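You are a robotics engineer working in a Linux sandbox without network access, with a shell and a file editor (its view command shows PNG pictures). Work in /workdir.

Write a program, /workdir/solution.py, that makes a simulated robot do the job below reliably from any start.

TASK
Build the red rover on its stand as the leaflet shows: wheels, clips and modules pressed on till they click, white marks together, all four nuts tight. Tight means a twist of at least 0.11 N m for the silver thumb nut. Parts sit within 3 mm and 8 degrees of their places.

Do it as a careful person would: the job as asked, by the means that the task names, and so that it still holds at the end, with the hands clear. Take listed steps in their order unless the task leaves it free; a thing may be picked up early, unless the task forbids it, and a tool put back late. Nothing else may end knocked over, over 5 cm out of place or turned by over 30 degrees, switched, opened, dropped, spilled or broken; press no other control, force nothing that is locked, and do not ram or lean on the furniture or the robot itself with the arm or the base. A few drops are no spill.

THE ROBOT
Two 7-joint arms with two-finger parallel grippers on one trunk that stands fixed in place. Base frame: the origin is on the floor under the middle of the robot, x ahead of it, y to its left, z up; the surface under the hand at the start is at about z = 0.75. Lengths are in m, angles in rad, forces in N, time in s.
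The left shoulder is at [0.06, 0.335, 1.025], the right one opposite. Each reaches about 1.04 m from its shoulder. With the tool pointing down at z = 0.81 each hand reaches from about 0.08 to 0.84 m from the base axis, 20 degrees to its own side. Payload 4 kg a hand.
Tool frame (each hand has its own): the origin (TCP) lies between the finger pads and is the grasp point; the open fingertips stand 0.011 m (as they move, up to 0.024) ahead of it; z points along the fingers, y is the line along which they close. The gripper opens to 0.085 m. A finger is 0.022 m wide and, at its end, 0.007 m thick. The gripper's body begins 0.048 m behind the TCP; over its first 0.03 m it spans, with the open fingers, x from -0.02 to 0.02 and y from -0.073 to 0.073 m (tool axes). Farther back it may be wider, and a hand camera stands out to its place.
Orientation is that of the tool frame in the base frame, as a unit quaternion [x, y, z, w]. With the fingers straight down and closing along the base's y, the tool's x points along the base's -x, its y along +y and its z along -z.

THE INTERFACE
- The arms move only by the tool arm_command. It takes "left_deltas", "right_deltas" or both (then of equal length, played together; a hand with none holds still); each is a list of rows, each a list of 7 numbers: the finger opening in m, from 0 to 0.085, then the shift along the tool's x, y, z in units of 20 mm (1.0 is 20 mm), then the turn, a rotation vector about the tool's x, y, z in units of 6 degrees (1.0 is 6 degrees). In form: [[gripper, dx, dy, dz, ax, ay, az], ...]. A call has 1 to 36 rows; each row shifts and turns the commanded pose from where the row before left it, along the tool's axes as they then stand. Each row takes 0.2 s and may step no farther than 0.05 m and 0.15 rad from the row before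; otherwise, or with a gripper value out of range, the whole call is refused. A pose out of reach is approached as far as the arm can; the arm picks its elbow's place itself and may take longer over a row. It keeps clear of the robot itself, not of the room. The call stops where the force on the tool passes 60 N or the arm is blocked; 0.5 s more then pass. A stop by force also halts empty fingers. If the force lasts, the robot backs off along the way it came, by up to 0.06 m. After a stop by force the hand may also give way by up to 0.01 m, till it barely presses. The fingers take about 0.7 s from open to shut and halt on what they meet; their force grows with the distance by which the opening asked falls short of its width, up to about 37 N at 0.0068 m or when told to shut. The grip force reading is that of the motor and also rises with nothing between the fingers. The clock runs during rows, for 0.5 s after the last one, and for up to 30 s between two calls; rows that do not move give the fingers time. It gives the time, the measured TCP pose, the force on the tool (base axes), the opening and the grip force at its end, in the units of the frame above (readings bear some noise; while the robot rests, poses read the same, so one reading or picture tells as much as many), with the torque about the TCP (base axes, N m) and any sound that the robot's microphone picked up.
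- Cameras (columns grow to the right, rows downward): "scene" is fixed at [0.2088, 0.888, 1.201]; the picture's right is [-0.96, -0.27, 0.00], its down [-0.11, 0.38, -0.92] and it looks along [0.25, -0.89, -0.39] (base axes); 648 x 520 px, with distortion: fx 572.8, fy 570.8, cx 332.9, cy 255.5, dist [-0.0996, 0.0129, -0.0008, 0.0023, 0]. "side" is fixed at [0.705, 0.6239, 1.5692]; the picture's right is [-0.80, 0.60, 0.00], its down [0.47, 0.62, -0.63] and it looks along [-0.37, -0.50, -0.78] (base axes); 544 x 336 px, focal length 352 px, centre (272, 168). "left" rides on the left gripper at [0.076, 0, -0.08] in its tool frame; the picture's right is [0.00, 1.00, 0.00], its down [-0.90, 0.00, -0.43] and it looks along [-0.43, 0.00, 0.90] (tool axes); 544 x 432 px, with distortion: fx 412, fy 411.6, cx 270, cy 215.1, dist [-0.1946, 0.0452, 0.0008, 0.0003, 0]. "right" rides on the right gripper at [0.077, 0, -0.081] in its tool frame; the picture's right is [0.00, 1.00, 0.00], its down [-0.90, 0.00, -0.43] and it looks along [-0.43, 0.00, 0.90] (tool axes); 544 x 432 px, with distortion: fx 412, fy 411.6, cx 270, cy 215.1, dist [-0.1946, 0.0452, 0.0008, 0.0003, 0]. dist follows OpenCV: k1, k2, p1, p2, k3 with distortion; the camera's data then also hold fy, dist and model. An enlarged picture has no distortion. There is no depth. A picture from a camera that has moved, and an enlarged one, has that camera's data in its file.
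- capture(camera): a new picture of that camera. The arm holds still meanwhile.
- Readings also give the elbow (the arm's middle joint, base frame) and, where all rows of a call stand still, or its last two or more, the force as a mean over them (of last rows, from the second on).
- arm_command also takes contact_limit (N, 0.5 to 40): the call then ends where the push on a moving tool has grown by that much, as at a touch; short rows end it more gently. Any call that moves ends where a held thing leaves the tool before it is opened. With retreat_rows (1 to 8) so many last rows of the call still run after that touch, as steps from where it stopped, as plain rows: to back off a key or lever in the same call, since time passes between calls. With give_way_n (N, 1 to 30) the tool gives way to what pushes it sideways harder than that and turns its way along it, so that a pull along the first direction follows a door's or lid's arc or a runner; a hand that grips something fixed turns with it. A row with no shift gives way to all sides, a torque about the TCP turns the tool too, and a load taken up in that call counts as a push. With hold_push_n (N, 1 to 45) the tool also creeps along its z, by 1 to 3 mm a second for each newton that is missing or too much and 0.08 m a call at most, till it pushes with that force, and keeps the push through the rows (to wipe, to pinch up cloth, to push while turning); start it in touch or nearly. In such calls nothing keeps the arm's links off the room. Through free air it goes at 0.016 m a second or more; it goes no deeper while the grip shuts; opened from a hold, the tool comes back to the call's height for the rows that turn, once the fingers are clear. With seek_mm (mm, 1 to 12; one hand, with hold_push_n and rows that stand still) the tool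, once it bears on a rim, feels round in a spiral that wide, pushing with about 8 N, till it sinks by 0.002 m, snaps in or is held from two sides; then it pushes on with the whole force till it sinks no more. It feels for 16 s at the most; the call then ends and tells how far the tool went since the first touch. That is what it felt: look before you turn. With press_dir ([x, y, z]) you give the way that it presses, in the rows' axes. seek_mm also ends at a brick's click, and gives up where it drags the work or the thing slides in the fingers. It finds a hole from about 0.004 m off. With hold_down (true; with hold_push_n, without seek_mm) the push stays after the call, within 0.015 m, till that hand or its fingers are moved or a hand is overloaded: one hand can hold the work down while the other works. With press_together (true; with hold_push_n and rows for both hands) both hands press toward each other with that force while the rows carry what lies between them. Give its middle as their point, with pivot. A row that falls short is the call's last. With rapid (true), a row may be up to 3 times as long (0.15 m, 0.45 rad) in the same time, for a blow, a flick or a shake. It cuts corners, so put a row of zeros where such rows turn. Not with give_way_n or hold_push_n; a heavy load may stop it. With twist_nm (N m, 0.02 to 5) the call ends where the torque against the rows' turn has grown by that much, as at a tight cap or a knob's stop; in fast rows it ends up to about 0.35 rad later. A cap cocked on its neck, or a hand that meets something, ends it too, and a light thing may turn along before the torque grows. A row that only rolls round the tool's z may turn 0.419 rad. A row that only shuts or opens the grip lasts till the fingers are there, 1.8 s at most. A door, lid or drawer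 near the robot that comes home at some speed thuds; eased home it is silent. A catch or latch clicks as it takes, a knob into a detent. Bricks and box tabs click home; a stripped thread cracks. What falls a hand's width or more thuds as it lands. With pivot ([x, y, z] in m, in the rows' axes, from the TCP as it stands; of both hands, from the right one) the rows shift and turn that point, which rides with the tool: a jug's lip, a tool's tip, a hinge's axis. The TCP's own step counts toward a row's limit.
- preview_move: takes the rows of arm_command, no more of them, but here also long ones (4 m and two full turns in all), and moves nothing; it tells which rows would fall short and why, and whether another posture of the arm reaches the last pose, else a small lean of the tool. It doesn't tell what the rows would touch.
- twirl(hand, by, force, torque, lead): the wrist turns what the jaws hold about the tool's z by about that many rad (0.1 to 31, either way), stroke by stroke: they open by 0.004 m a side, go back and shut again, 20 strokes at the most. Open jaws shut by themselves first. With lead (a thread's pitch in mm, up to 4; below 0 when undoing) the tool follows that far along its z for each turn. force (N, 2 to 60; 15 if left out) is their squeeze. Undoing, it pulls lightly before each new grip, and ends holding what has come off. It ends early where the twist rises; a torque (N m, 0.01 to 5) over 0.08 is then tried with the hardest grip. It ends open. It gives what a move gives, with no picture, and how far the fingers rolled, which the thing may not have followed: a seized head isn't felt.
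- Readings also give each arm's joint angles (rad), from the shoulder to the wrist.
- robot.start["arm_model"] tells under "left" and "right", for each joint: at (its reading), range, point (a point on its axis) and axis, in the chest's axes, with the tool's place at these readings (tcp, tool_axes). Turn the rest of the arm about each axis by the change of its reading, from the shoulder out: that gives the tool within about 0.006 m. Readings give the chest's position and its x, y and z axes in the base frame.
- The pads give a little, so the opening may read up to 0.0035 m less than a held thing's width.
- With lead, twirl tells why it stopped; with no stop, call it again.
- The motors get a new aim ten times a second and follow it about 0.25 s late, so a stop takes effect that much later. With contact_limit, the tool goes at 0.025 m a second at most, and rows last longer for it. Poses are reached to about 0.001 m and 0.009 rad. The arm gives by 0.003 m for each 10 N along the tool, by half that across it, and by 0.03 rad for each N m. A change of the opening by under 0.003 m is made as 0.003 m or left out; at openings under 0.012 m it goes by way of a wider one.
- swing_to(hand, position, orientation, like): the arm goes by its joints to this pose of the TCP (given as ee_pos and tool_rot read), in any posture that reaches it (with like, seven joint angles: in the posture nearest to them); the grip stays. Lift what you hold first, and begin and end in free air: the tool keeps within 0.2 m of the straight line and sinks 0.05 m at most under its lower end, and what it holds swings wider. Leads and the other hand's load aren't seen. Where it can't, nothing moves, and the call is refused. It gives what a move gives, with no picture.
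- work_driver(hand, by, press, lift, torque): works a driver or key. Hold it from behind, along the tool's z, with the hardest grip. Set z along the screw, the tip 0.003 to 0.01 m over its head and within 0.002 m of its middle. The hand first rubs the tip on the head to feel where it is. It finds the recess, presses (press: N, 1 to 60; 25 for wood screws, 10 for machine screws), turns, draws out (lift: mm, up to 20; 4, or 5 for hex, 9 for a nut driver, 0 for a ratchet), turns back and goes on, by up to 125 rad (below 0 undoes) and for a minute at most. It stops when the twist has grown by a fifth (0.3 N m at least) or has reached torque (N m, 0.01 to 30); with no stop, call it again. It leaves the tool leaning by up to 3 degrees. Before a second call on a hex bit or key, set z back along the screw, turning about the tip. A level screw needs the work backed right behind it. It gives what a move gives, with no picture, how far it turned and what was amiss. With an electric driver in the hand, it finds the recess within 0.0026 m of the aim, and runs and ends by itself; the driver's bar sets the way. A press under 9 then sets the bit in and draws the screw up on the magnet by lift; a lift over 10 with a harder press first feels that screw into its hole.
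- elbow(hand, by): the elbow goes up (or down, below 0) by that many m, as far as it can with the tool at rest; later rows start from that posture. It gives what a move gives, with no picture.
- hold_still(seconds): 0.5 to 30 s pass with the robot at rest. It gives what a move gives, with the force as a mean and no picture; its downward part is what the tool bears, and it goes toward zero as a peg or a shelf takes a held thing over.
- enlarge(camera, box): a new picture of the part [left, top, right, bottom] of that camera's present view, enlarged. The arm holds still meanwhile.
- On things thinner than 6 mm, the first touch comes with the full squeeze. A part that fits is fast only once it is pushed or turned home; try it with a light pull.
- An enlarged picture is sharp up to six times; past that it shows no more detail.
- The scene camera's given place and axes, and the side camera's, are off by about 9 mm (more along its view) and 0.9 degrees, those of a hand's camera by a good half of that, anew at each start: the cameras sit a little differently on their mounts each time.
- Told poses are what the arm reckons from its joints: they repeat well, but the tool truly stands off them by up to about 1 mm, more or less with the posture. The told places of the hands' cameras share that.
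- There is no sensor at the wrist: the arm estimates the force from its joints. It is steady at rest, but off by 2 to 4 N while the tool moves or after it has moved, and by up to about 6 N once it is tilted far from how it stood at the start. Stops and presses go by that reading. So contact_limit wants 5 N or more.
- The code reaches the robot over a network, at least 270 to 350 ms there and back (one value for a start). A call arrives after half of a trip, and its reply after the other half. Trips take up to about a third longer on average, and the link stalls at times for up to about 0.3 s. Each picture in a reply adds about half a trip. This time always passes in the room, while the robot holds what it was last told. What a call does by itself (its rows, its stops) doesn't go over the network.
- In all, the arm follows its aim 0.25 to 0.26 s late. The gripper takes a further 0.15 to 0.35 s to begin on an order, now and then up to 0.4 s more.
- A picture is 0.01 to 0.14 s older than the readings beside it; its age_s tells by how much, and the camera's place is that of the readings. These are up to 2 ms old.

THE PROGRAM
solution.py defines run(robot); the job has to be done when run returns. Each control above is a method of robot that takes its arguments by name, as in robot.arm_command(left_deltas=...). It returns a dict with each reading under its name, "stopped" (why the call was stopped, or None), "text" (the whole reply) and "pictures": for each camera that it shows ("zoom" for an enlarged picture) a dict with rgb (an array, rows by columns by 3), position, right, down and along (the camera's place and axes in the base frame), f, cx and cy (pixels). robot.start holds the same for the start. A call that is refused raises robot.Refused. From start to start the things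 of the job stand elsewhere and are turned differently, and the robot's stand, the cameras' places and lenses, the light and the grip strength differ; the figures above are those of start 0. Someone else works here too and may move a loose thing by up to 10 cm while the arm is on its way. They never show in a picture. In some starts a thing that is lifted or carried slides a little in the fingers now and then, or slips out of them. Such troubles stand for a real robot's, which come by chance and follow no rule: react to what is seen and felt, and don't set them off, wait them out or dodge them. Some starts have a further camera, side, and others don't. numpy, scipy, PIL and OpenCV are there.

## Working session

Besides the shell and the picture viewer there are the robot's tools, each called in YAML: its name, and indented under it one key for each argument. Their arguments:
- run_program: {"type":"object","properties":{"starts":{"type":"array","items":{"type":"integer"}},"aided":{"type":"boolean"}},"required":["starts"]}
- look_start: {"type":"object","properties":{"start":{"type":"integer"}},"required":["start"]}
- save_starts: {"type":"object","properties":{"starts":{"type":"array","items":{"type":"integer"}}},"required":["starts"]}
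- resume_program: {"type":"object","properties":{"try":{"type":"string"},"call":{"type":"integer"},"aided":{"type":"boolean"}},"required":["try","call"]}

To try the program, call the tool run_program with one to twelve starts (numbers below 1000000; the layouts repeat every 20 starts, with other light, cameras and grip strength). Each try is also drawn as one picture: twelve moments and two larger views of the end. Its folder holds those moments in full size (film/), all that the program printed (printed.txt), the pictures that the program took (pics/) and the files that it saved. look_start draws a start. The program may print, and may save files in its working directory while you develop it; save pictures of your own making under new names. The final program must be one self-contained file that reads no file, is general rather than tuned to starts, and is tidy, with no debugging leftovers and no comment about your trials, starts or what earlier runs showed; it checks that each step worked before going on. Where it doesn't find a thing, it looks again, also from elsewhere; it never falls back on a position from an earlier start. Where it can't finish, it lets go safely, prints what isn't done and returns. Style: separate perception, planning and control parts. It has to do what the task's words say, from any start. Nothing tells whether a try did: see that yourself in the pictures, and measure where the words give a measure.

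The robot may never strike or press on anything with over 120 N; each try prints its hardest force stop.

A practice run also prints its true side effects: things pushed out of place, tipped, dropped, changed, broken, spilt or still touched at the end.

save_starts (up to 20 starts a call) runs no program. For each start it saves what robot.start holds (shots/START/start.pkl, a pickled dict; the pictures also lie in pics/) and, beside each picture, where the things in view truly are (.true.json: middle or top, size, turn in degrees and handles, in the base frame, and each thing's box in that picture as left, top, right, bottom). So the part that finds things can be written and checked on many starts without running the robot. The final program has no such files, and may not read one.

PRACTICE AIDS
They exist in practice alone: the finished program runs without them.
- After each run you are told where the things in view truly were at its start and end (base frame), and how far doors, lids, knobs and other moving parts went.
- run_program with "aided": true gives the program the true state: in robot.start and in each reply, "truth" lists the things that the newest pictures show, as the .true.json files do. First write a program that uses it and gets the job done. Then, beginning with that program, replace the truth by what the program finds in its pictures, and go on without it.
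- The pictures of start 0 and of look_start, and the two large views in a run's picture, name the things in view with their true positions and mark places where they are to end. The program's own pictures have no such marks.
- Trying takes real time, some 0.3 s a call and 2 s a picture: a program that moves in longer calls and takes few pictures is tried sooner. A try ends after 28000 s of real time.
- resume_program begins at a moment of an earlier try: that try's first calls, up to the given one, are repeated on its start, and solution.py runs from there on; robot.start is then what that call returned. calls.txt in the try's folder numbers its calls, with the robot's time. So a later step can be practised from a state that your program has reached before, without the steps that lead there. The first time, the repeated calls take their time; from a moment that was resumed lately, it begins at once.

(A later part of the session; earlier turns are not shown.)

```bash
cd /workdir && cat src/f_grips.py
```

```text
from e_kinematics import *


# ======================================================================================
# Planning: grips, and which part goes where next
# ======================================================================================

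HOVER = 0.075
STEEPEST_TILT = 62 * DEG
APPROACH_GAPS = {6 * MM: 0.0, 3 * MM: 0.5}
RELEASE_GAPS = {4 * MM: 0.0, 2.5 * MM: 0.2}
TWIRL_GAPS = {4.5 * MM: 0.0}
RUN_UP, OVERTRAVEL = 4 * MM, 10 * MM
GOOD_ENOUGH, DETOUR = 2.0, 2.5


def room_cost(rooms):
    return np.where(rooms < 1, np.inf, np.interp(rooms, [1, 2, 4, 7, 12], [1.5, 0.7, 0.25, 0.08, 0]))


class Grips:
    """Ways to hold a part: tool poses in its frame, the widths held and how poor each hold is.

    Grips of one family differ only in where the pads sit.
    """

    def __init__(self, poses, widths, costs, families):
        self.poses, self.widths, self.costs, self.families = map(np.array, (poses, widths, costs, families))

    @classmethod
    @functools.cache
    def of(cls, kind):
        rows = []
        for family, ((axis, *spans), angle) in enumerate(itertools.product(kind.faces, np.arange(0, 360, 15) * DEG)):
            closing, (u, v) = np.eye(3)[axis], np.delete(np.eye(3), axis, 0)
            ahead = math.cos(angle) * u + math.sin(angle) * v
            width = np.ptp(spans[axis]) * MM
            for tip, cost in cls.pad_places(spans, closing, ahead, kind):
                for sign in (-1, 1):
                    R = np.c_[cross(sign * closing, ahead), sign * closing, ahead]
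                    rows.append((pose(tip - fingertip(width) * ahead, R), width, cost, 2 * family + (sign > 0)))
        return cls(*zip(*rows))

    @staticmethod
    def pad_places(spans, closing, ahead, kind):
        """Where the middle of the fingertips may stand on a pair of faces, and how poor a hold that is."""
        lines = [np.linspace(*span, 1 if across else 15) * MM for span, across in zip(spans, closing)]
        middle, aside = np.mean(spans, 1) * MM, cross(closing, ahead)
        patch = np.stack(np.meshgrid(*lines), -1).reshape(-1, 3) - middle
        along, across = patch @ ahead, patch @ aside
        tips = np.arange(along.min() + 4 * MM, min(along.max() + 4 * MM, along.min() + 30 * MM), 2.5 * MM)
        reach = int(np.abs(across).max() / (5 * MM))
        places = np.array(list(itertools.product(tips, 4 * MM * np.arange(-reach, reach + 1))))
        inset = np.minimum(places[:, :1] - along, PAD_HALF_WIDTH - np.abs(across - places[:, 1:]))
        covered = (inset > 0).sum(1) + 1e-9
        centres = (inset > 0) @ patch / covered[:, None]
        costs = (1.5 * ramp(inset.max(1), 7 * MM, 3 * MM) ** 2 + (1 - covered / covered.max()) ** 2
                 + 0.5 * (np.linalg.norm(centres * (1 - closing), axis=1) / 0.02) ** 2 + (places[:, 1] / 0.025) ** 2)
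        return [(middle + tip * ahead + offset * aside, cost)
                for (tip, offset), cost, bite in zip(places, costs, inset.max(1)) if bite > 3.5 * MM and cost < 2.2]


class Holds:
    """How well each arm can hold a part at one pose by each grip; worked out on demand."""

    def __init__(self, kind, T, relief, chains, gaps, seat=None, berths=(None, None)):
        self.kind, self.relief, self.chains, self.gaps = kind, relief, chains, gaps
        self.seat, self.berths, self.grips = seat, berths, Grips.of(kind)
        self.T, self.poses = T, kind.squared(T) @ kind.twins
        self.tools = self.poses[:, None] @ self.grips.poses
        self.possible = (self.tools[..., 2, 2] < -math.cos(STEEPEST_TILT)) & (np.abs(self.tools[..., 2, 1]) < 0.6)
        self.screwed = seat is not None and seat.fixing == SCREWED
        if self.screwed:
            self.possible &= (self.grips.poses[:, 2, 2] < -0.99) & (np.hypot(*self.grips.poses[:, :2, 3].T) < 2 * MM)
        self.pending = self.possible.copy()
        self.costs = np.full((len(chains), *self.possible.shape), np.inf)
        self.openings = np.zeros(self.possible.shape)

    def fit_costs(self, tools, width):
        """The cost of the tight places round the hand at these poses, and the best opening for each."""
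        itself = Relief([(self.kind.solid, self.T)])
        rooms = self.relief.hand_room(width, tools)
        if self.seat is not None and self.seat.fixing == PRESSED:
            way = (self.T @ inv(self.seat.T))[:3, :3] @ self.seat.way
            rooms = np.minimum(rooms, self.relief.hand_room(width, pose(-way * (self.seat.depth + RUN_UP)) @ tools)
                               if self.seat.sideways else self.relief.body_room(pose(way * OVERTRAVEL) @ tools))
        costs, openings = np.full(len(tools), np.inf), np.zeros(len(tools))
        for gap, penalty in self.gaps.items():
            opening = min(FULLY_OPEN, width + 2 * gap)
            left = np.flatnonzero(room_cost(rooms) + penalty < costs)
            trial = room_cost(np.minimum(rooms[left], self.relief.hand_room(opening, tools[left]))) + penalty
            left, trial = left[trial < costs[left]], trial[trial < costs[left]]
            free = itself.hand_room(opening, tools[left]) >= 1
            costs[left[free]], openings[left[free]] = trial[free], opening
        return costs, openings

    def best(self, wanted):
        """For each arm and each wanted grip, the least cost over the part's like turns."""
        for width in np.unique(self.grips.widths[(self.pending & wanted).any(0)]):
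            chosen = self.pending & wanted & (self.grips.widths == width)
            fits = np.full(chosen.shape, np.inf)
            fits[chosen], self.openings[chosen] = self.fit_costs(self.tools[chosen], width)
            self.pending &= ~chosen
            if self.screwed:
                fits[:] = fits.max(0)
            chosen &= np.isfinite(fits)
            tools = self.tools[chosen]
            lean = 0.6 * (np.arccos(np.minimum(1, -tools[:, 2, 2])) / (45 * DEG)) ** 2 + 4 * tools[:, 2, 1] ** 2
            for costs, chain, berth in zip(self.costs, self.chains, self.berths):
                crowding = (self.seat is not None and self.seat.steadied) & (tools[:, 1, 2] * chain.side > 0.25)
                if berth is not None:
                    crowding |= berth.hand_room(width, tools) < WIDE_BERTH
                costs[chosen] = fits[chosen] + lean + np.where(crowding, np.inf, self.strains(chain, chosen))
        return np.where(wanted, self.costs.min(1), np.inf)

    def strains(self, chain, chosen):
        """The arm's strain at and over the chosen holds; one of each family stands for the rest."""
        twins, grips = np.nonzero(chosen)
        _, first, member = np.unique(np.c_[twins, self.grips.families[grips]], axis=0,
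                                     return_index=True, return_inverse=True)
        tools = self.tools[twins[first], grips[first]]
        strain = chain.solve(tools)[1]
        tools[:, 2, 3] += HOVER
        within = np.isfinite(strain)
        strain[within] = np.maximum(strain[within], chain.solve(tools[within])[1])
        return strain[member.ravel()]

    def shortlist(self):
        """The few best usable grips of each family."""
        totals = self.best(self.possible.any(0)).min(0) + self.grips.costs
        listed = np.zeros(len(totals), bool)
        for family in np.unique(self.grips.families[np.isfinite(totals)]):
            members = np.flatnonzero((self.grips.families == family) & np.isfinite(totals))
            listed[members[np.argsort(totals[members])[:4]]] = True
        return listed

    @property
    def choice(self):
        """In how many ways the part can be held."""
        return len(np.unique(self.grips.families[self.shortlist]))


@dataclass(eq=False)
class Move:
    """One arm takes a part by one grip from `start` to `goal`, which is a seat or a free spot."""
    cost: float = math.inf
    part: Part = None
    hand: int = 0
    grip: np.ndarray = None
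    width: float = 0.0
    openings: tuple = ()
    start: np.ndarray = None
    goal: np.ndarray = None
    seat: Seat = None


def cheapest(moves):
    return min(moves, key=lambda move: move.cost, default=Move())


class Planner:
    def __init__(self, bench, chains):
        self.bench, self.chains = bench, chains

    def relief(self, things):
        return Relief([(TRAY_FLOOR, self.bench.tray), *things], self.bench.tray[2, 3] + BENCH_LEVEL * MM)

    def taking(self, part, T, relief):
        return Holds(part.kind, T, relief, self.chains, APPROACH_GAPS)

    def leaving(self, part, T, relief):
        return Holds(part.kind, T, relief, self.chains, RELEASE_GAPS)

    def seating(self, seat, relief):
        gaps = TWIRL_GAPS if seat.fixing == SCREWED else RELEASE_GAPS
        berths = self.helper_berths(seat) if seat.steadied and not seat.sideways else (None, None)
        return Holds(seat.kind, self.bench.place_of(seat), relief, self.chains, gaps, seat, berths)

    @functools.lru_cache(4)
    def helper_berths(self, seat):
        """For each arm, the space that it must leave to the other hand, which steadies the rover meanwhile."""
        over_seat = pose(self.bench.place_of(seat)[:3, 3], DOWN)
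        holds = [[*self.holding_poses(chain, [(WRIST, over_seat)]), over_seat][0] for chain in self.chains[::-1]]
        return [Relief([placed for way in (X, Y, -X, -Y) for placed in hand_solids(0, shifted(T, Z + 6 * MM * way))])
                for T in holds]

    @staticmethod
    def transfer(part, source, target, wanted=True):
        """The best move from one set of holds to another."""
        wanted = wanted & source.possible.any(0) & target.possible.any(0)
        totals = source.best(wanted) + source.grips.costs
        totals = totals + target.best(wanted & np.isfinite(totals).any(0)) + part.grudges(source.grips)
        hand, grip = np.unravel_index(totals.argmin(), totals.shape)
        a, b = (holds.costs[hand, :, grip].argmin() for holds in (source, target))
        return Move(totals[hand, grip], part, hand, source.grips.poses[grip], source.grips.widths[grip],
                    (source.openings[a, grip], target.openings[b, grip]), source.poses[a], target.poses[b], target.seat)

    def free_spots(self, kind, relief):
        """Level places with room round them, the best first."""
        points = self.bench.lattice(0.01)
        local = apply(inv(self.bench.tray), points)
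        cells = np.clip(np.round(points[..., :2] / MM).astype(int) - relief.corner, 0, relief.size - 1)
        free = ((relief.layers[-2][cells[..., 0], cells[..., 1]] < points[..., 2] + (relief.MARGINS[-2] + 1) * MM)
                & (local[..., 0] < BENCH_FRONT * MM - 0.03) & (np.abs(local[..., 1]) > 0.12))
        room = 0.01 * cv2.distanceTransform(np.pad(free, 1).astype(np.uint8), cv2.DIST_L2, 5)[1:-1, 1:-1]
        merit = np.minimum(room, 0.08) + 0.1 - 0.12 * np.linalg.norm(local[..., :2] * (1.5, 1), axis=-1)
        return [points[at] for at in peaks(merit * (room > kind.solid.radius + 0.005), 4, 0, 7)]

    def resting_poses(self, kind, spot):
        """Poses in which the part could be left at a spot, each with the cost of its unsteadiness."""
        for rest in kind.rests:
            rolls = not kind.fold and abs(rest[2, 2]) < 0.99
            for T in kind.turns_of(rest, 30 * DEG):
                yield shifted(T, spot), 1.5 if rolls else 0.3 * (rest @ np.r_[kind.solid.middle, 1])[2] / 0.015

    def set_aside(self, part, source, relief, spot, onward):
        """The best move to a spot, counting what `onward` says that the rest of the way from there costs."""
        moves = []
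        for T, unsteady in self.resting_poses(part.kind, spot):
            move = self.transfer(part, source, self.leaving(part, T, relief), source.shortlist)
            if move.cost < math.inf:
                move.cost += DETOUR + unsteady + onward(T)
                moves.append(move)
        return cheapest(moves)

    def staged(self, part, source, target, relief):
        """The first of two moves that bring the part to its seat."""
        best = Move()
        for spot in self.free_spots(part.kind, relief) if source.shortlist.any() and target.shortlist.any() else ():
            best = cheapest([best, self.set_aside(part, source, relief, spot, lambda T: self.transfer(
                part, self.taking(part, T, relief), target, target.shortlist).cost)])
            if best.cost < DETOUR + 2.5 * GOOD_ENOUGH:
                break
        return best

    def righting(self, part, source, relief):
        """A move that brings an overturned part nearer to its usual way of lying."""
        def overturned(T):
            return part.kind.tipped(T, part.kind.rests[0])

        def onward(T):
            return overturned(T) if overturned(T) < overturned(part.T) - 30 * DEG else math.inf

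        return cheapest(self.set_aside(part, source, relief, spot, onward) for spot in self.free_spots(part.kind, relief)[:3])

    def freeing(self, part, source, relief):
        """A move out of a tight place, to where the part can be gripped in more ways."""
        def onward(T):
            choice = self.taking(part, T, relief).choice
            return 40 / choice if choice > 1.2 * source.choice else math.inf

        return cheapest(self.set_aside(part, source, relief, spot, onward) for spot in self.free_spots(part.kind, relief)[:2])

    def in_the_way(self, part, T, tools=(), opening=FULLY_OPEN):
        """The loose parts that hinder this part at T, or the hand at these poses."""
        near = [other for other in self.bench.loose(part) if np.linalg.norm(other.middle - T[:3, 3]) < 0.3]
        reliefs = [Relief([(other.kind.solid, other.T)]) for other in near]
        return [other for other, relief in zip(near, reliefs) if any(relief.hand_room(opening, tools) < 2)
                or relief.room(part.kind.solid.skin(4 * MM), T)[0] < 2]

    def seat_blockers(self, part, seat):
        goal = self.bench.place_of(seat)
        entry = shifted(goal, -self.bench.chassis[:3, :3] @ seat.way * (seat.depth + RUN_UP))
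        return self.in_the_way(part, goal) + self.in_the_way(part, entry)

    def toward(self, seats, surroundings):
        """The best move toward filling one of the seats, among the things that `surroundings` gives for a part."""
        best, tried = Move(), []
        for part in self.bench.loose():
            entered = [seat for seat in seats if seat.kind is part.kind and self.bench.has_entered(seat, part.T)]
            fitting = entered or [seat for seat in seats if seat.kind is part.kind and not self.seat_blockers(part, seat)]
            if fitting:
                relief = self.relief([*surroundings(part), (LEAFLET_BERTH, self.bench.leaflet)])
                source = self.taking(part, part.T, relief)
            for seat in fitting:
                target = self.seating(seat, relief)
                tried += [] if entered else [(part, source, target, relief)]
                best = cheapest([best, self.transfer(part, source, target)])
                if best.cost < GOOD_ENOUGH:
                    return best
        for attempt in tried:
            if best.cost > DETOUR + 2.5 * GOOD_ENOUGH:
                best = cheapest([best, self.staged(*attempt)])
        for last_resort in (self.righting, self.freeing):
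            if best.cost == math.inf:
                best = cheapest(last_resort(part, source, relief) for part, source, _, relief in tried if source.choice)
        return best

    def clearing(self, seats):
        """A move that takes away a loose part which hinders the filling of a seat."""
        blockers = [other for seat in seats for part in self.bench.loose() if part.kind is seat.kind
                    for other in self.seat_blockers(part, seat)]
        wish = self.toward(seats, lambda part: self.bench.fixtures())
        if wish.cost < math.inf:
            for T, opening in zip((wish.start, wish.goal), wish.openings):
                blockers += self.in_the_way(wish.part, T, [T @ wish.grip], opening)
        for other in dict.fromkeys(blockers):
            relief = self.relief([*self.bench.things(but=other), (LEAFLET_BERTH, self.bench.leaflet)])
            source = self.taking(other, other.T, relief)
            for spot in self.free_spots(other.kind, relief):
                if all(np.linalg.norm(spot - point) > 0.12 for point in (other.middle, self.bench.chassis[:3, 3])):
                    move = self.set_aside(other, source, relief, spot, lambda T: other.kind.tipped(T, other.T))
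                    if move.cost < math.inf:
                        return move
        return Move()

    def holding_poses(self, chain, other_hand):
        """Where shut fingertips can bear on the rover's rear: the best pose for each way to lean from the other hand."""
        point = apply(self.bench.top()[1], CONTROLLER_SEAT * MM * X)
        leans = [rot(tilt * DEG * cross(Z, unit([back, chain.side, 0]))) for tilt in (15, 27) for back in (0, 1, 3)]
        tools = np.array([backed_off(pose(point, lean @ upright_tool(yaw * DEG)), fingertip(0))
                          for lean in leans for yaw in range(0, 360, 30)])
        rooms = self.relief(self.bench.things()).hand_room(0, [shifted(T, 0.009 * Z) for T in tools])
        hovers = [shifted(T, HOVER * Z) for T in tools]
        costs = room_cost(rooms) + np.maximum(chain.solve(tools)[1], chain.solve(hovers)[1])
        costs[self.relief([*self.bench.things(), *other_hand]).hand_room(0, hovers) < WIDE_BERTH] = np.inf
        for index in np.flatnonzero(np.isfinite(costs)):
            cloud = apply(tools[index], np.vstack([BODY_CLOUD, finger_cloud(0)])[::9])
            cloud = np.vstack([cloud, cloud + HOVER * Z])
            gap = min(solid.distance(apply(inv(T), cloud)).min() for solid, T in other_hand)
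            costs[index] += room_cost(gap / (8 * MM) - 1) + ramp(gap, 50 * MM, 30 * MM)
        tools, costs = tools.reshape(len(leans), -1, 4, 4), costs.reshape(len(leans), -1)
        return [tools[lean, costs[lean].argmin()] for lean in np.argsort(costs.min(1)) if np.isfinite(costs[lean].min())]

    def next_move(self, seats):
        self.helper_berths.cache_clear()
        move = self.toward(seats, lambda part: self.bench.things(but=part))
        return move if move.cost < math.inf else self.clearing(seats)
```

```bash
cd /workdir && cat src/b_models.py
```

```text
from a_base import *


# ======================================================================================
# Models: the gripper, the kit and the leaflet's steps (lengths in mm)
# ======================================================================================

BARE, RED, YELLOW, BLUE, ORANGE, GREEN, CYAN, BLACK, WHITE, STEEL, GREY, HOLE = range(12)

PAD_HALF_WIDTH = 11 * MM
PAD_LENGTH = 37 * MM
FULLY_OPEN = 0.085
CAMERA_IN_TOOL = pose([0.0768, 0, -0.0815], rot(-0.4448 * Y) @ rot(90 * DEG * Z))


def fingertip(opening):
    """How far the fingertips stand ahead of the TCP at this opening."""
    return math.sqrt(0.05715 ** 2 - (opening / 2 - 0.0058) ** 2) - 0.03285


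def finger_pieces(opening):
    w, tip = opening / 2 / MM, fingertip(opening) / MM
    joint = (60.5 + 7.5 * min(1.0, w / 28), -61 - 27 * (w / 42.5) ** 1.1)
    links = [(w + 1, tip - 38, 13.5), (w + 15, tip - 38, 13.5), (w + 27, tip - 41, 13.5), (w + 31, tip - 49, 18),
             (w + 1, tip - 50, 18), (*joint, 19.5), (joint[0] - 8, joint[1] - 8, 19.5), (6, -78, 19.5)]
    pieces = []
    for s in (-1, 1):
        pieces += [box((-11, 11), (s * w, s * (w + 7.3)), (tip - 38, tip), BLACK),
                   box((-8.5, 8.5), (s * (w + 7), s * (w + 13.5)), (tip - 40, tip - 6), BLACK),
                   (np.array([(e * x, s * y, z) for y, z, x in links for e in (-1, 1)]), BLACK)]
    return pieces


@functools.cache
def fingers(opening_mm):
    return Solid(finger_pieces(opening_mm * MM))


def hand_solids(opening, T):
    """The hand as (solid, pose) pairs."""
    return [(solid, T) for solid in (fingers(round(opening / MM)), PALM, WRIST)]


def open_pad_pieces():
    """The pads of the open hand as its camera sees them."""
    corner = [(6 + 5 * math.cos(a), 6.05 + 5 * math.sin(a)) for a in np.arange(0, 91, 22.5) * DEG]
    profile = [(side * x, z) for x, z in [(11, -26.5), *corner] for side in (-1, 1)]
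    return [(np.array([(x, side * y, z) for x, z in profile for y in span]), paint)
            for span, paint in (((42.83, 44.3), BLACK), ((44.3, 49.4), GREY)) for side in (-1, 1)]


OPEN_PADS = Solid(open_pad_pieces())
PAD_LINKS = Solid([box((-14, 12), (s * 36, s * 60), (-45, -27.5), BLACK) for s in (-1, 1)])
PALM = Solid([
    (np.array([(e * x, s * y, z) for x, y, z in ((20, 18, -48), (20, 42, -78), (20, 42, -102))
               for e in (-1, 1) for s in (-1, 1)], float), BLACK),
    disc(39, (-135, -97), BLACK, sides=10),
    box((-55, -30), (-30, 30), (-119, -81), BLACK),
    (np.array([(x, y, z) for x, z in ((98, -102), (86, -77), (20, -77), (20, -123), (73, -117))
               for y in (-17, 17)], float), BLACK),
    box((30, 80), (-48, 48), (-166, -131), WHITE)])
WRIST = Solid([disc(50, (-355, -133), WHITE, sides=10)])

LEAD_IN = (1.45, 1.55)
STUDS = [(x, y) for x in (-86, 86) for y in (-48, 48)]
MOTOR_SEAT, CLIP_SEAT, AXLE = (-33.5, 46, 11.2), (-36, 46, 0), (-55, 66, 11.2)
BATTERY_SEAT, LINE_SEAT = 22, 82
CONTROLLER_SEAT, BEACON_SEAT, SONAR_SEAT = -52, 42, 83
SPACER_LENGTH, DECK_THICKNESS, STUD_HEIGHT = 42, 4, 54.4
TRAY_HALF, TRAY_LEVEL, BENCH_LEVEL, BENCH_FRONT, STAND_FRONT = (140, 420), -25.4, -30.4, 183, 49


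def mark(x, half_y, top):
    return box(x, (-half_y, half_y), (top - 0.3, top + 0.2), WHITE)


def chassis_pieces():
    pieces = [box((-100, 100), (-63, 63), (-4, 0), RED, 0.5), mark((92.4, 96.7), 6.1, 0)]
    pieces += socket(BATTERY_SEAT, 34.4, 17.4, 2.4, 6.9, LEAD_IN, BLACK)
    pieces += socket(LINE_SEAT, 6.4, 22.4, 2.4, 5.9, LEAD_IN, BLACK)
    x, y, _ = MOTOR_SEAT
    for side, end in itertools.product((-1, 1), repeat=2):
        pieces.append(wall(0, x + end * 33, x + end * 35.9, (side * (y - 12.4), side * (y + 12.4)), 8.6, LEAD_IN, BLACK))
        pieces += [wall(1, side * y + end * 9.8, side * y + end * 12.4, span, 5.7, LEAD_IN, BLACK)
                   for span in ((x - 33, -42.9), (-29.1, -13.1))]
    for at in STUDS:
        pieces += [disc(2.35, (0, 41.2), GREY, at=(*at, 0), sides=16),
                   lathe([(2.5, 41.2), (2.5, 52.7), (1.5, STUD_HEIGHT)], STEEL, at=(*at, 0), sides=16)]
    return pieces


def motor_pieces():
    at = (AXLE[0] - MOTOR_SEAT[0], 0, 0)
    return [box((-32.5, 4.6), (-11.2, 11.2), (-9.5, 9.5), YELLOW, 2),
            box((4.5, 9.5), (-11.2, 11.2), (-9.5, 9.5), YELLOW, 1.1),
            box((9.5, 27.5), (-10.4, 10.4), (-8.6, 8.6), STEEL, 3.8),
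            box((27.5, 32.5), (-11.2, 11.2), (-9.5, 9.5), BLACK, 1.1),
            disc(4.6, (9.5, 19.6), WHITE, at=at, sides=16),
            lathe([(2.7, 19.6), (2.7, 28.4), (1.7, 29.5)], WHITE, at=at, sides=16)]


def clip_pieces():
    legs = [wall(1, s * 9.8, s * 12.8, (-6, 6), 0, (1.25, 2), BLUE, foot=-23)[0] * (1, 1, -1) for s in (-1, 1)]
    return [box((-6, 6), (-12.8, 12.8), (23, 28), BLUE, 1.1)] + [(leg, BLUE) for leg in legs]


def wheel_pieces():
    return [lathe([(26, 0), (28.1, 2.4), (28.1, 19.6), (26, 22)], BLACK, sides=32),
            disc(20, (-0.02, 22.02), YELLOW, sides=32)]


def battery_pieces():
    return [box((-34, 34), (-17, 17), (0, 22), BLACK), box((-25, 25), (-14, 14), (21, 22.1), CYAN)]


def line_sensor_pieces():
    pieces = [box((-6, 6), (-22, 22), (0, 12), BLACK), box((-8, 8), (-24, 24), (12, 14), GREEN), mark((3.5, 7.8), 7, 14)]
    return pieces + [box((-5.5, 1.7), (y - 3.6, y + 3.6), (14, 18.6), BLUE, 0.7) for y in (-15, 0, 15)]


def spacer_pieces():
    return [disc(6.5, (0, SPACER_LENGTH), WHITE), disc(2.9, (-0.02, SPACER_LENGTH + 0.02), HOLE, sides=16)]


def nut_pieces():
    return [disc(6, (0, 5), STEEL), disc(11, (5, 14), STEEL), disc(2.8, (-0.02, 14.02), HOLE, sides=16)]


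def deck_pieces():
    pieces = [box((-100, 100), (-63, 63), (-DECK_THICKNESS, 0), BLACK), box((-7, 7), (-25, 25), (0, 20), ORANGE, 2.9),
              mark((92.2, 96.5), 6.1, 0), mark((-27.7, -23.4), 6.1, 0),
              disc(13.1, (0, 6), GREY, at=(BEACON_SEAT, 0, 0))]
    pieces += socket(CONTROLLER_SEAT, 20.4, 25.4, 2.4, 6, LEAD_IN, GREY)
    pieces += socket(SONAR_SEAT, 5.4, 18.4, 2.4, 6, LEAD_IN, GREY)
    return pieces + [disc(3.7, (-1, 0.02), HOLE, at=(*at, 0), sides=16) for at in STUDS]


def beacon_pieces():
    return [disc(10, (0, 10.5), BLACK), lathe([(10, 10.5), (10, 26), (8.4, 30.5), (3.6, 33.7)], ORANGE)]


def sonar_pieces():
    pieces = [box((-5, 5), (-18, 18), (0, 8), BLACK), box((-5, 3), (-22.5, 22.5), (8, 29), BLUE, 1.2),
              mark((-1, 3.1), 7, 29)]
    for y in (-13, 13):
        pieces += [disc(8.05, (3, 12), STEEL, at=(0, y, 18.8), axis=0, sides=16),
                   disc(6.55, (3, 12.1), BLACK, at=(0, y, 18.8), axis=0, sides=16)]
    return pieces


def controller_pieces():
    return [box((-20, 20), (-25, 25), (0, 10.4), BLACK), box((-22, 22), (-27.5, 27.5), (10.4, 12), BLUE),
            box((-9, 5), (-7, 7), (12, 14), BLACK), box((-21.5, -10.5), (9, 21), (12, 18), STEEL, 0.8),
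            mark((17.1, 21.2), 7, 12)]


def tray_groups():
    """The tray's rim, rails, pegs and holder and the stand, in the frame of the chassis."""
    (x, y), floor = TRAY_HALF, TRAY_LEVEL
    rims = [[box(*spans, (BENCH_LEVEL, floor + 4), GREY)] for s in (-1, 1)
            for spans in (((s * (x - 3), s * x), (-y, y)), ((-x, x), (s * (y - 3), s * y)))]
    rails = [box((-75, 75), (at - 4, at + 4), (floor, floor + 11), GREY) for at in (295, 365)]
    pegs = [disc(2.4, (floor, floor + 11), BLACK, at=(*at, 0), sides=8)
            for at in itertools.product((-100.5, -48.5), (-335, -285))]
    holder = [(points + (0, 232, floor), paint) for points, paint in socket(107.6, 6, 19, 2, 4, (0.5, 0.5), GREY)]
    stand = [box((-100, 100), (-63, 63), (floor, -4), BLACK)]
    for s in (-1, 1):
        stand += [box((s * 100.5, s * 107), span, (floor, -1), BLACK) for span in ((-41, -19), (19, 41))]
        stand += [box(span, (s * 63.5, s * 69), (floor, -1), BLACK) for span in ((-99, -81), (31, 49))]
    return [*rims, rails, pegs, holder, stand]


def leaflet_pieces():
    sheet = [(x, y, z) for y in (-210, 210) for x, z in ((0, 5), (-3, 3), (-149, 265), (-152, 263))]
    prop = [(x, y, z) for y in (-170, 170) for x, z in ((-3, 0), (-130, 225), (-190, 0))]
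    return [(np.array(sheet, float), WHITE), (np.array(prop, float), WHITE)]


CHASSIS = Solid(chassis_pieces())
TRAY = [Solid(group) for group in tray_groups()]
TRAY_FLOOR = Solid([box(*((-half, half) for half in TRAY_HALF), (BENCH_LEVEL, TRAY_LEVEL), GREY)])
LEAFLET = Solid(leaflet_pieces())
LEAFLET_BERTH = Solid([(np.vstack([points + 12 * np.array(way) for way in itertools.product((-1, 1), repeat=3)]), paint)
                       for points, paint in leaflet_pieces()])
LEAFLET_SHEET = Solid(leaflet_pieces()[:1])


@dataclass(eq=False)
class Kind:
    """A sort of part.

    `paint` is the colour to look for, `fold` the number of its like turns about its z (0: any),
    `ups` those of its axes that usually point up, and each of `faces` a pair of sides to grip:
    the axis across them and their spans along x, y and z (mm).
    """
    name: str
    pieces: list
    paint: int
    fold: int
    ups: list
    faces: list
    two_ended: bool = False

    def __post_init__(self):
        self.solid = Solid(self.pieces)
        self.shaded = Solid([(points, GREY if paint == WHITE else paint) for points, paint in self.pieces])

    def twins(self):
        """The moves that leave the part as it was."""
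        count = self.fold or 24
        turns = [turn(Z * 2 * math.pi * k / count) for k in range(count)]
        flip = pose(2 * self.solid.middle * Z, rot(math.pi * Y))
        return np.array(turns + [T @ flip for T in turns if self.two_ended])

    def squared(self, T):
        """The same placing; a round part is rolled about its axis till its y lies level."""
        return T if self.fold or abs(T[2, 2]) > 0.996 else T @ turn(math.atan2(T[2, 1], T[2, 0]) * Z)

    def tipped(self, A, B):
        """The least angle between the part's up at pose A and at pose B."""
        if not self.fold:
            a, b = (math.acos(np.clip(T[2, 2], -1, 1)) for T in (A, B))
            return min(abs(a - b), abs(math.pi - a - b) if self.two_ended else math.pi)
        return math.acos(np.clip(((A @ self.twins)[:, 2, :3] @ B[2, :3]).max(), -1, 1))

    def rests(self):
        """The poses in which the part can lie on the level z = 0, the usual ones first."""
        hull = ConvexHull(self.solid.vertices)
        volumes = [ConvexHull(points).volume for points, _ in self.pieces]
        centre = np.average([points.mean(0) for points, _ in self.pieces], 0, volumes) * MM
        normals, depths = hull.equations[:, :3], -(hull.equations @ np.r_[centre, 1])
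        feet = centre + normals * depths[:, None]
        steady = (feet @ normals.T + hull.equations[:, 3]).max(1) < 1e-6
        rests = []
        for up in [*self.ups, *-normals[steady][np.argsort(depths[steady])]]:
            R = Rotation.align_vectors([Z], [up])[0].as_matrix()
            T = pose(-(R @ self.solid.middle) * (1, 1, 0) - Z * (self.solid.vertices @ R[2]).min(), R)
            bears = np.ptp(self.solid.vertices[apply(T, self.solid.vertices)[:, 2] < 0.3 * MM] @ R[:2].T, axis=0)
            if all(self.tipped(T, other) > 20 * DEG for other in rests) and (
                    len(rests) < len(self.ups) or not self.fold or bears.min() > 4 * MM):
                rests.append(T)
        return rests

    def turns_of(self, rest, step):
        """The rest, turned on the level into each of its unlike positions."""
        like = sum(np.allclose((rest @ twin)[2, :3], rest[2, :3], atol=0.02) for twin in self.twins)
        count = 1 if not self.fold and abs(rest[2, 2]) > 0.99 else round(2 * math.pi / like / step)
        return [turn(Z * 2 * math.pi * k / like / count) @ rest for k in range(count)]


MOTOR = Kind("motor", motor_pieces(), YELLOW, 1, [Z],
             [(0, (-32.5, 32.5), (-9.5, 9.5), (-8, 8)), (1, (-30, 9), (-11.2, 11.2), (-7.5, 7.5)),
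              (2, (-14, 9), (-9.5, 9.5), (-9.5, 9.5))])
CLIP = Kind("clip", clip_pieces(), BLUE, 2, [X, Z],
            [(1, (-6, 6), (-12.8, 12.8), (4, 27)), (0, (-6, 6), (-12, 12), (23, 27)), (2, (-6, 6), (11, 12.8), (0, 28)),
             (2, (-6, 6), (-12.8, -11), (0, 28))])
WHEEL = Kind("wheel", wheel_pieces(), YELLOW, 0, [Z],
             [(1, (-1, 1), (-28.1, 28.1), (2, 20)), (2, (-25, 25), (-8, 8), (0, 22))])
LINE_SENSOR = Kind("line sensor", line_sensor_pieces(), BLUE, 1, [Z],
                   [(0, (-8, 8), (-22, 22), (12, 14)), (1, (-8, 8), (-24, 24), (12, 14))])
BATTERY = Kind("battery", battery_pieces(), CYAN, 2, [Z], [(axis, (-34, 34), (-17, 17), (0, 22)) for axis in range(3)])
SPACER = Kind("spacer", spacer_pieces(), WHITE, 0, [Z],
              [(1, (-1, 1), (-6.5, 6.5), (0, SPACER_LENGTH)), (2, (-5, 5), (-4, 4), (0, SPACER_LENGTH))], two_ended=True)
DECK = Kind("deck", deck_pieces(), ORANGE, 1, [Z],
            [(0, (-7, 7), (-22, 22), (3, 17)), (1, (-4, 4), (-25, 25), (3, 17))])
NUT = Kind("nut", nut_pieces(), STEEL, 0, [Z], [(1, (-1, 1), (-11, 11), (5, 14))])
BEACON = Kind("beacon", beacon_pieces(), ORANGE, 0, [Z, X],
              [(1, (-1, 1), (-10, 10), (0, 26)), (2, (-2, 2), (-2, 2), (0, 33.7))])
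SONAR = Kind("sonar", sonar_pieces(), BLUE, 1, [X, Z],
             [(1, (-4, 2), (-22.5, 22.5), (9, 28)), (1, (-4, 12), (-22, 22), (16, 22)),
              (0, (-5, 12), (-9, 9), (13, 25)), (2, (-4, 2), (-17, 17), (0, 29))])
CONTROLLER = Kind("controller", controller_pieces(), BLUE, 1, [Z],
                  [(axis, (-22, 22), (-27.5, 27.5), (10.4, 12)) for axis in range(2)])
KIT = {DECK: 1, WHEEL: 2, BATTERY: 1, MOTOR: 2, CONTROLLER: 1, LINE_SENSOR: 1, SONAR: 1, BEACON: 1,
       CLIP: 2, SPACER: 4, NUT: 4}
LAID, PRESSED, SCREWED = "laid", "pressed", "screwed"


class Seat:
    """A part's place on the chassis: it goes in `depth` mm along `way`, into the part in seat `on`, if any.

    A seat is `steadied` where a push on it would shift the stand or tip the chassis over the stand's front.
    Where feeling round for the opening would lever a motor out, it is tried along the axes `beside` instead.
    """

    def __init__(self, kind, at, depth, fixing, rotation=None, way=-Z, on=None, beside=()):
        self.kind, self.fixing, self.way, self.on, self.beside = kind, fixing, way, on, beside
        self.T, self.depth = pose(np.array(at) * MM, rotation), depth * MM
        self.sideways = way[2] > -0.5
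        self.steadied = self.sideways or at[0] > STAND_FRONT


def leaflet_steps():
    """The seats that each step of the leaflet fills."""
    sides = [(np.array([1, side, 1]), rot(-side * 90 * DEG * X)) for side in (-1, 1)]
    level = SPACER_LENGTH + DECK_THICKNESS
    motors = [Seat(MOTOR, MOTOR_SEAT * mirror, 8.6, LAID, outward) for mirror, outward in sides]
    deck = Seat(DECK, (0, 0, level), STUD_HEIGHT - SPACER_LENGTH, LAID)
    return [motors,
            [Seat(CLIP, CLIP_SEAT * mirror, 22.4, PRESSED, beside=[X]) for mirror, _ in sides],
            [Seat(WHEEL, AXLE * mirror, 10, PRESSED, outward, -outward[:, 2], motor, beside=[Z, X])
             for (mirror, outward), motor in zip(sides, motors)],
            [Seat(LINE_SENSOR, (LINE_SEAT, 0, 0), 6, PRESSED), Seat(BATTERY, (BATTERY_SEAT, 0, 0), 7, LAID)],
            [Seat(SPACER, (*at, 0), STUD_HEIGHT, LAID) for at in STUDS],
            [deck],
            [Seat(NUT, (*at, level), STUD_HEIGHT - level, SCREWED) for at in STUDS],
            *([Seat(kind, (x, 0, level), 6, PRESSED, on=deck)]
              for kind, x in ((BEACON, BEACON_SEAT), (SONAR, SONAR_SEAT), (CONTROLLER, CONTROLLER_SEAT)))]
```

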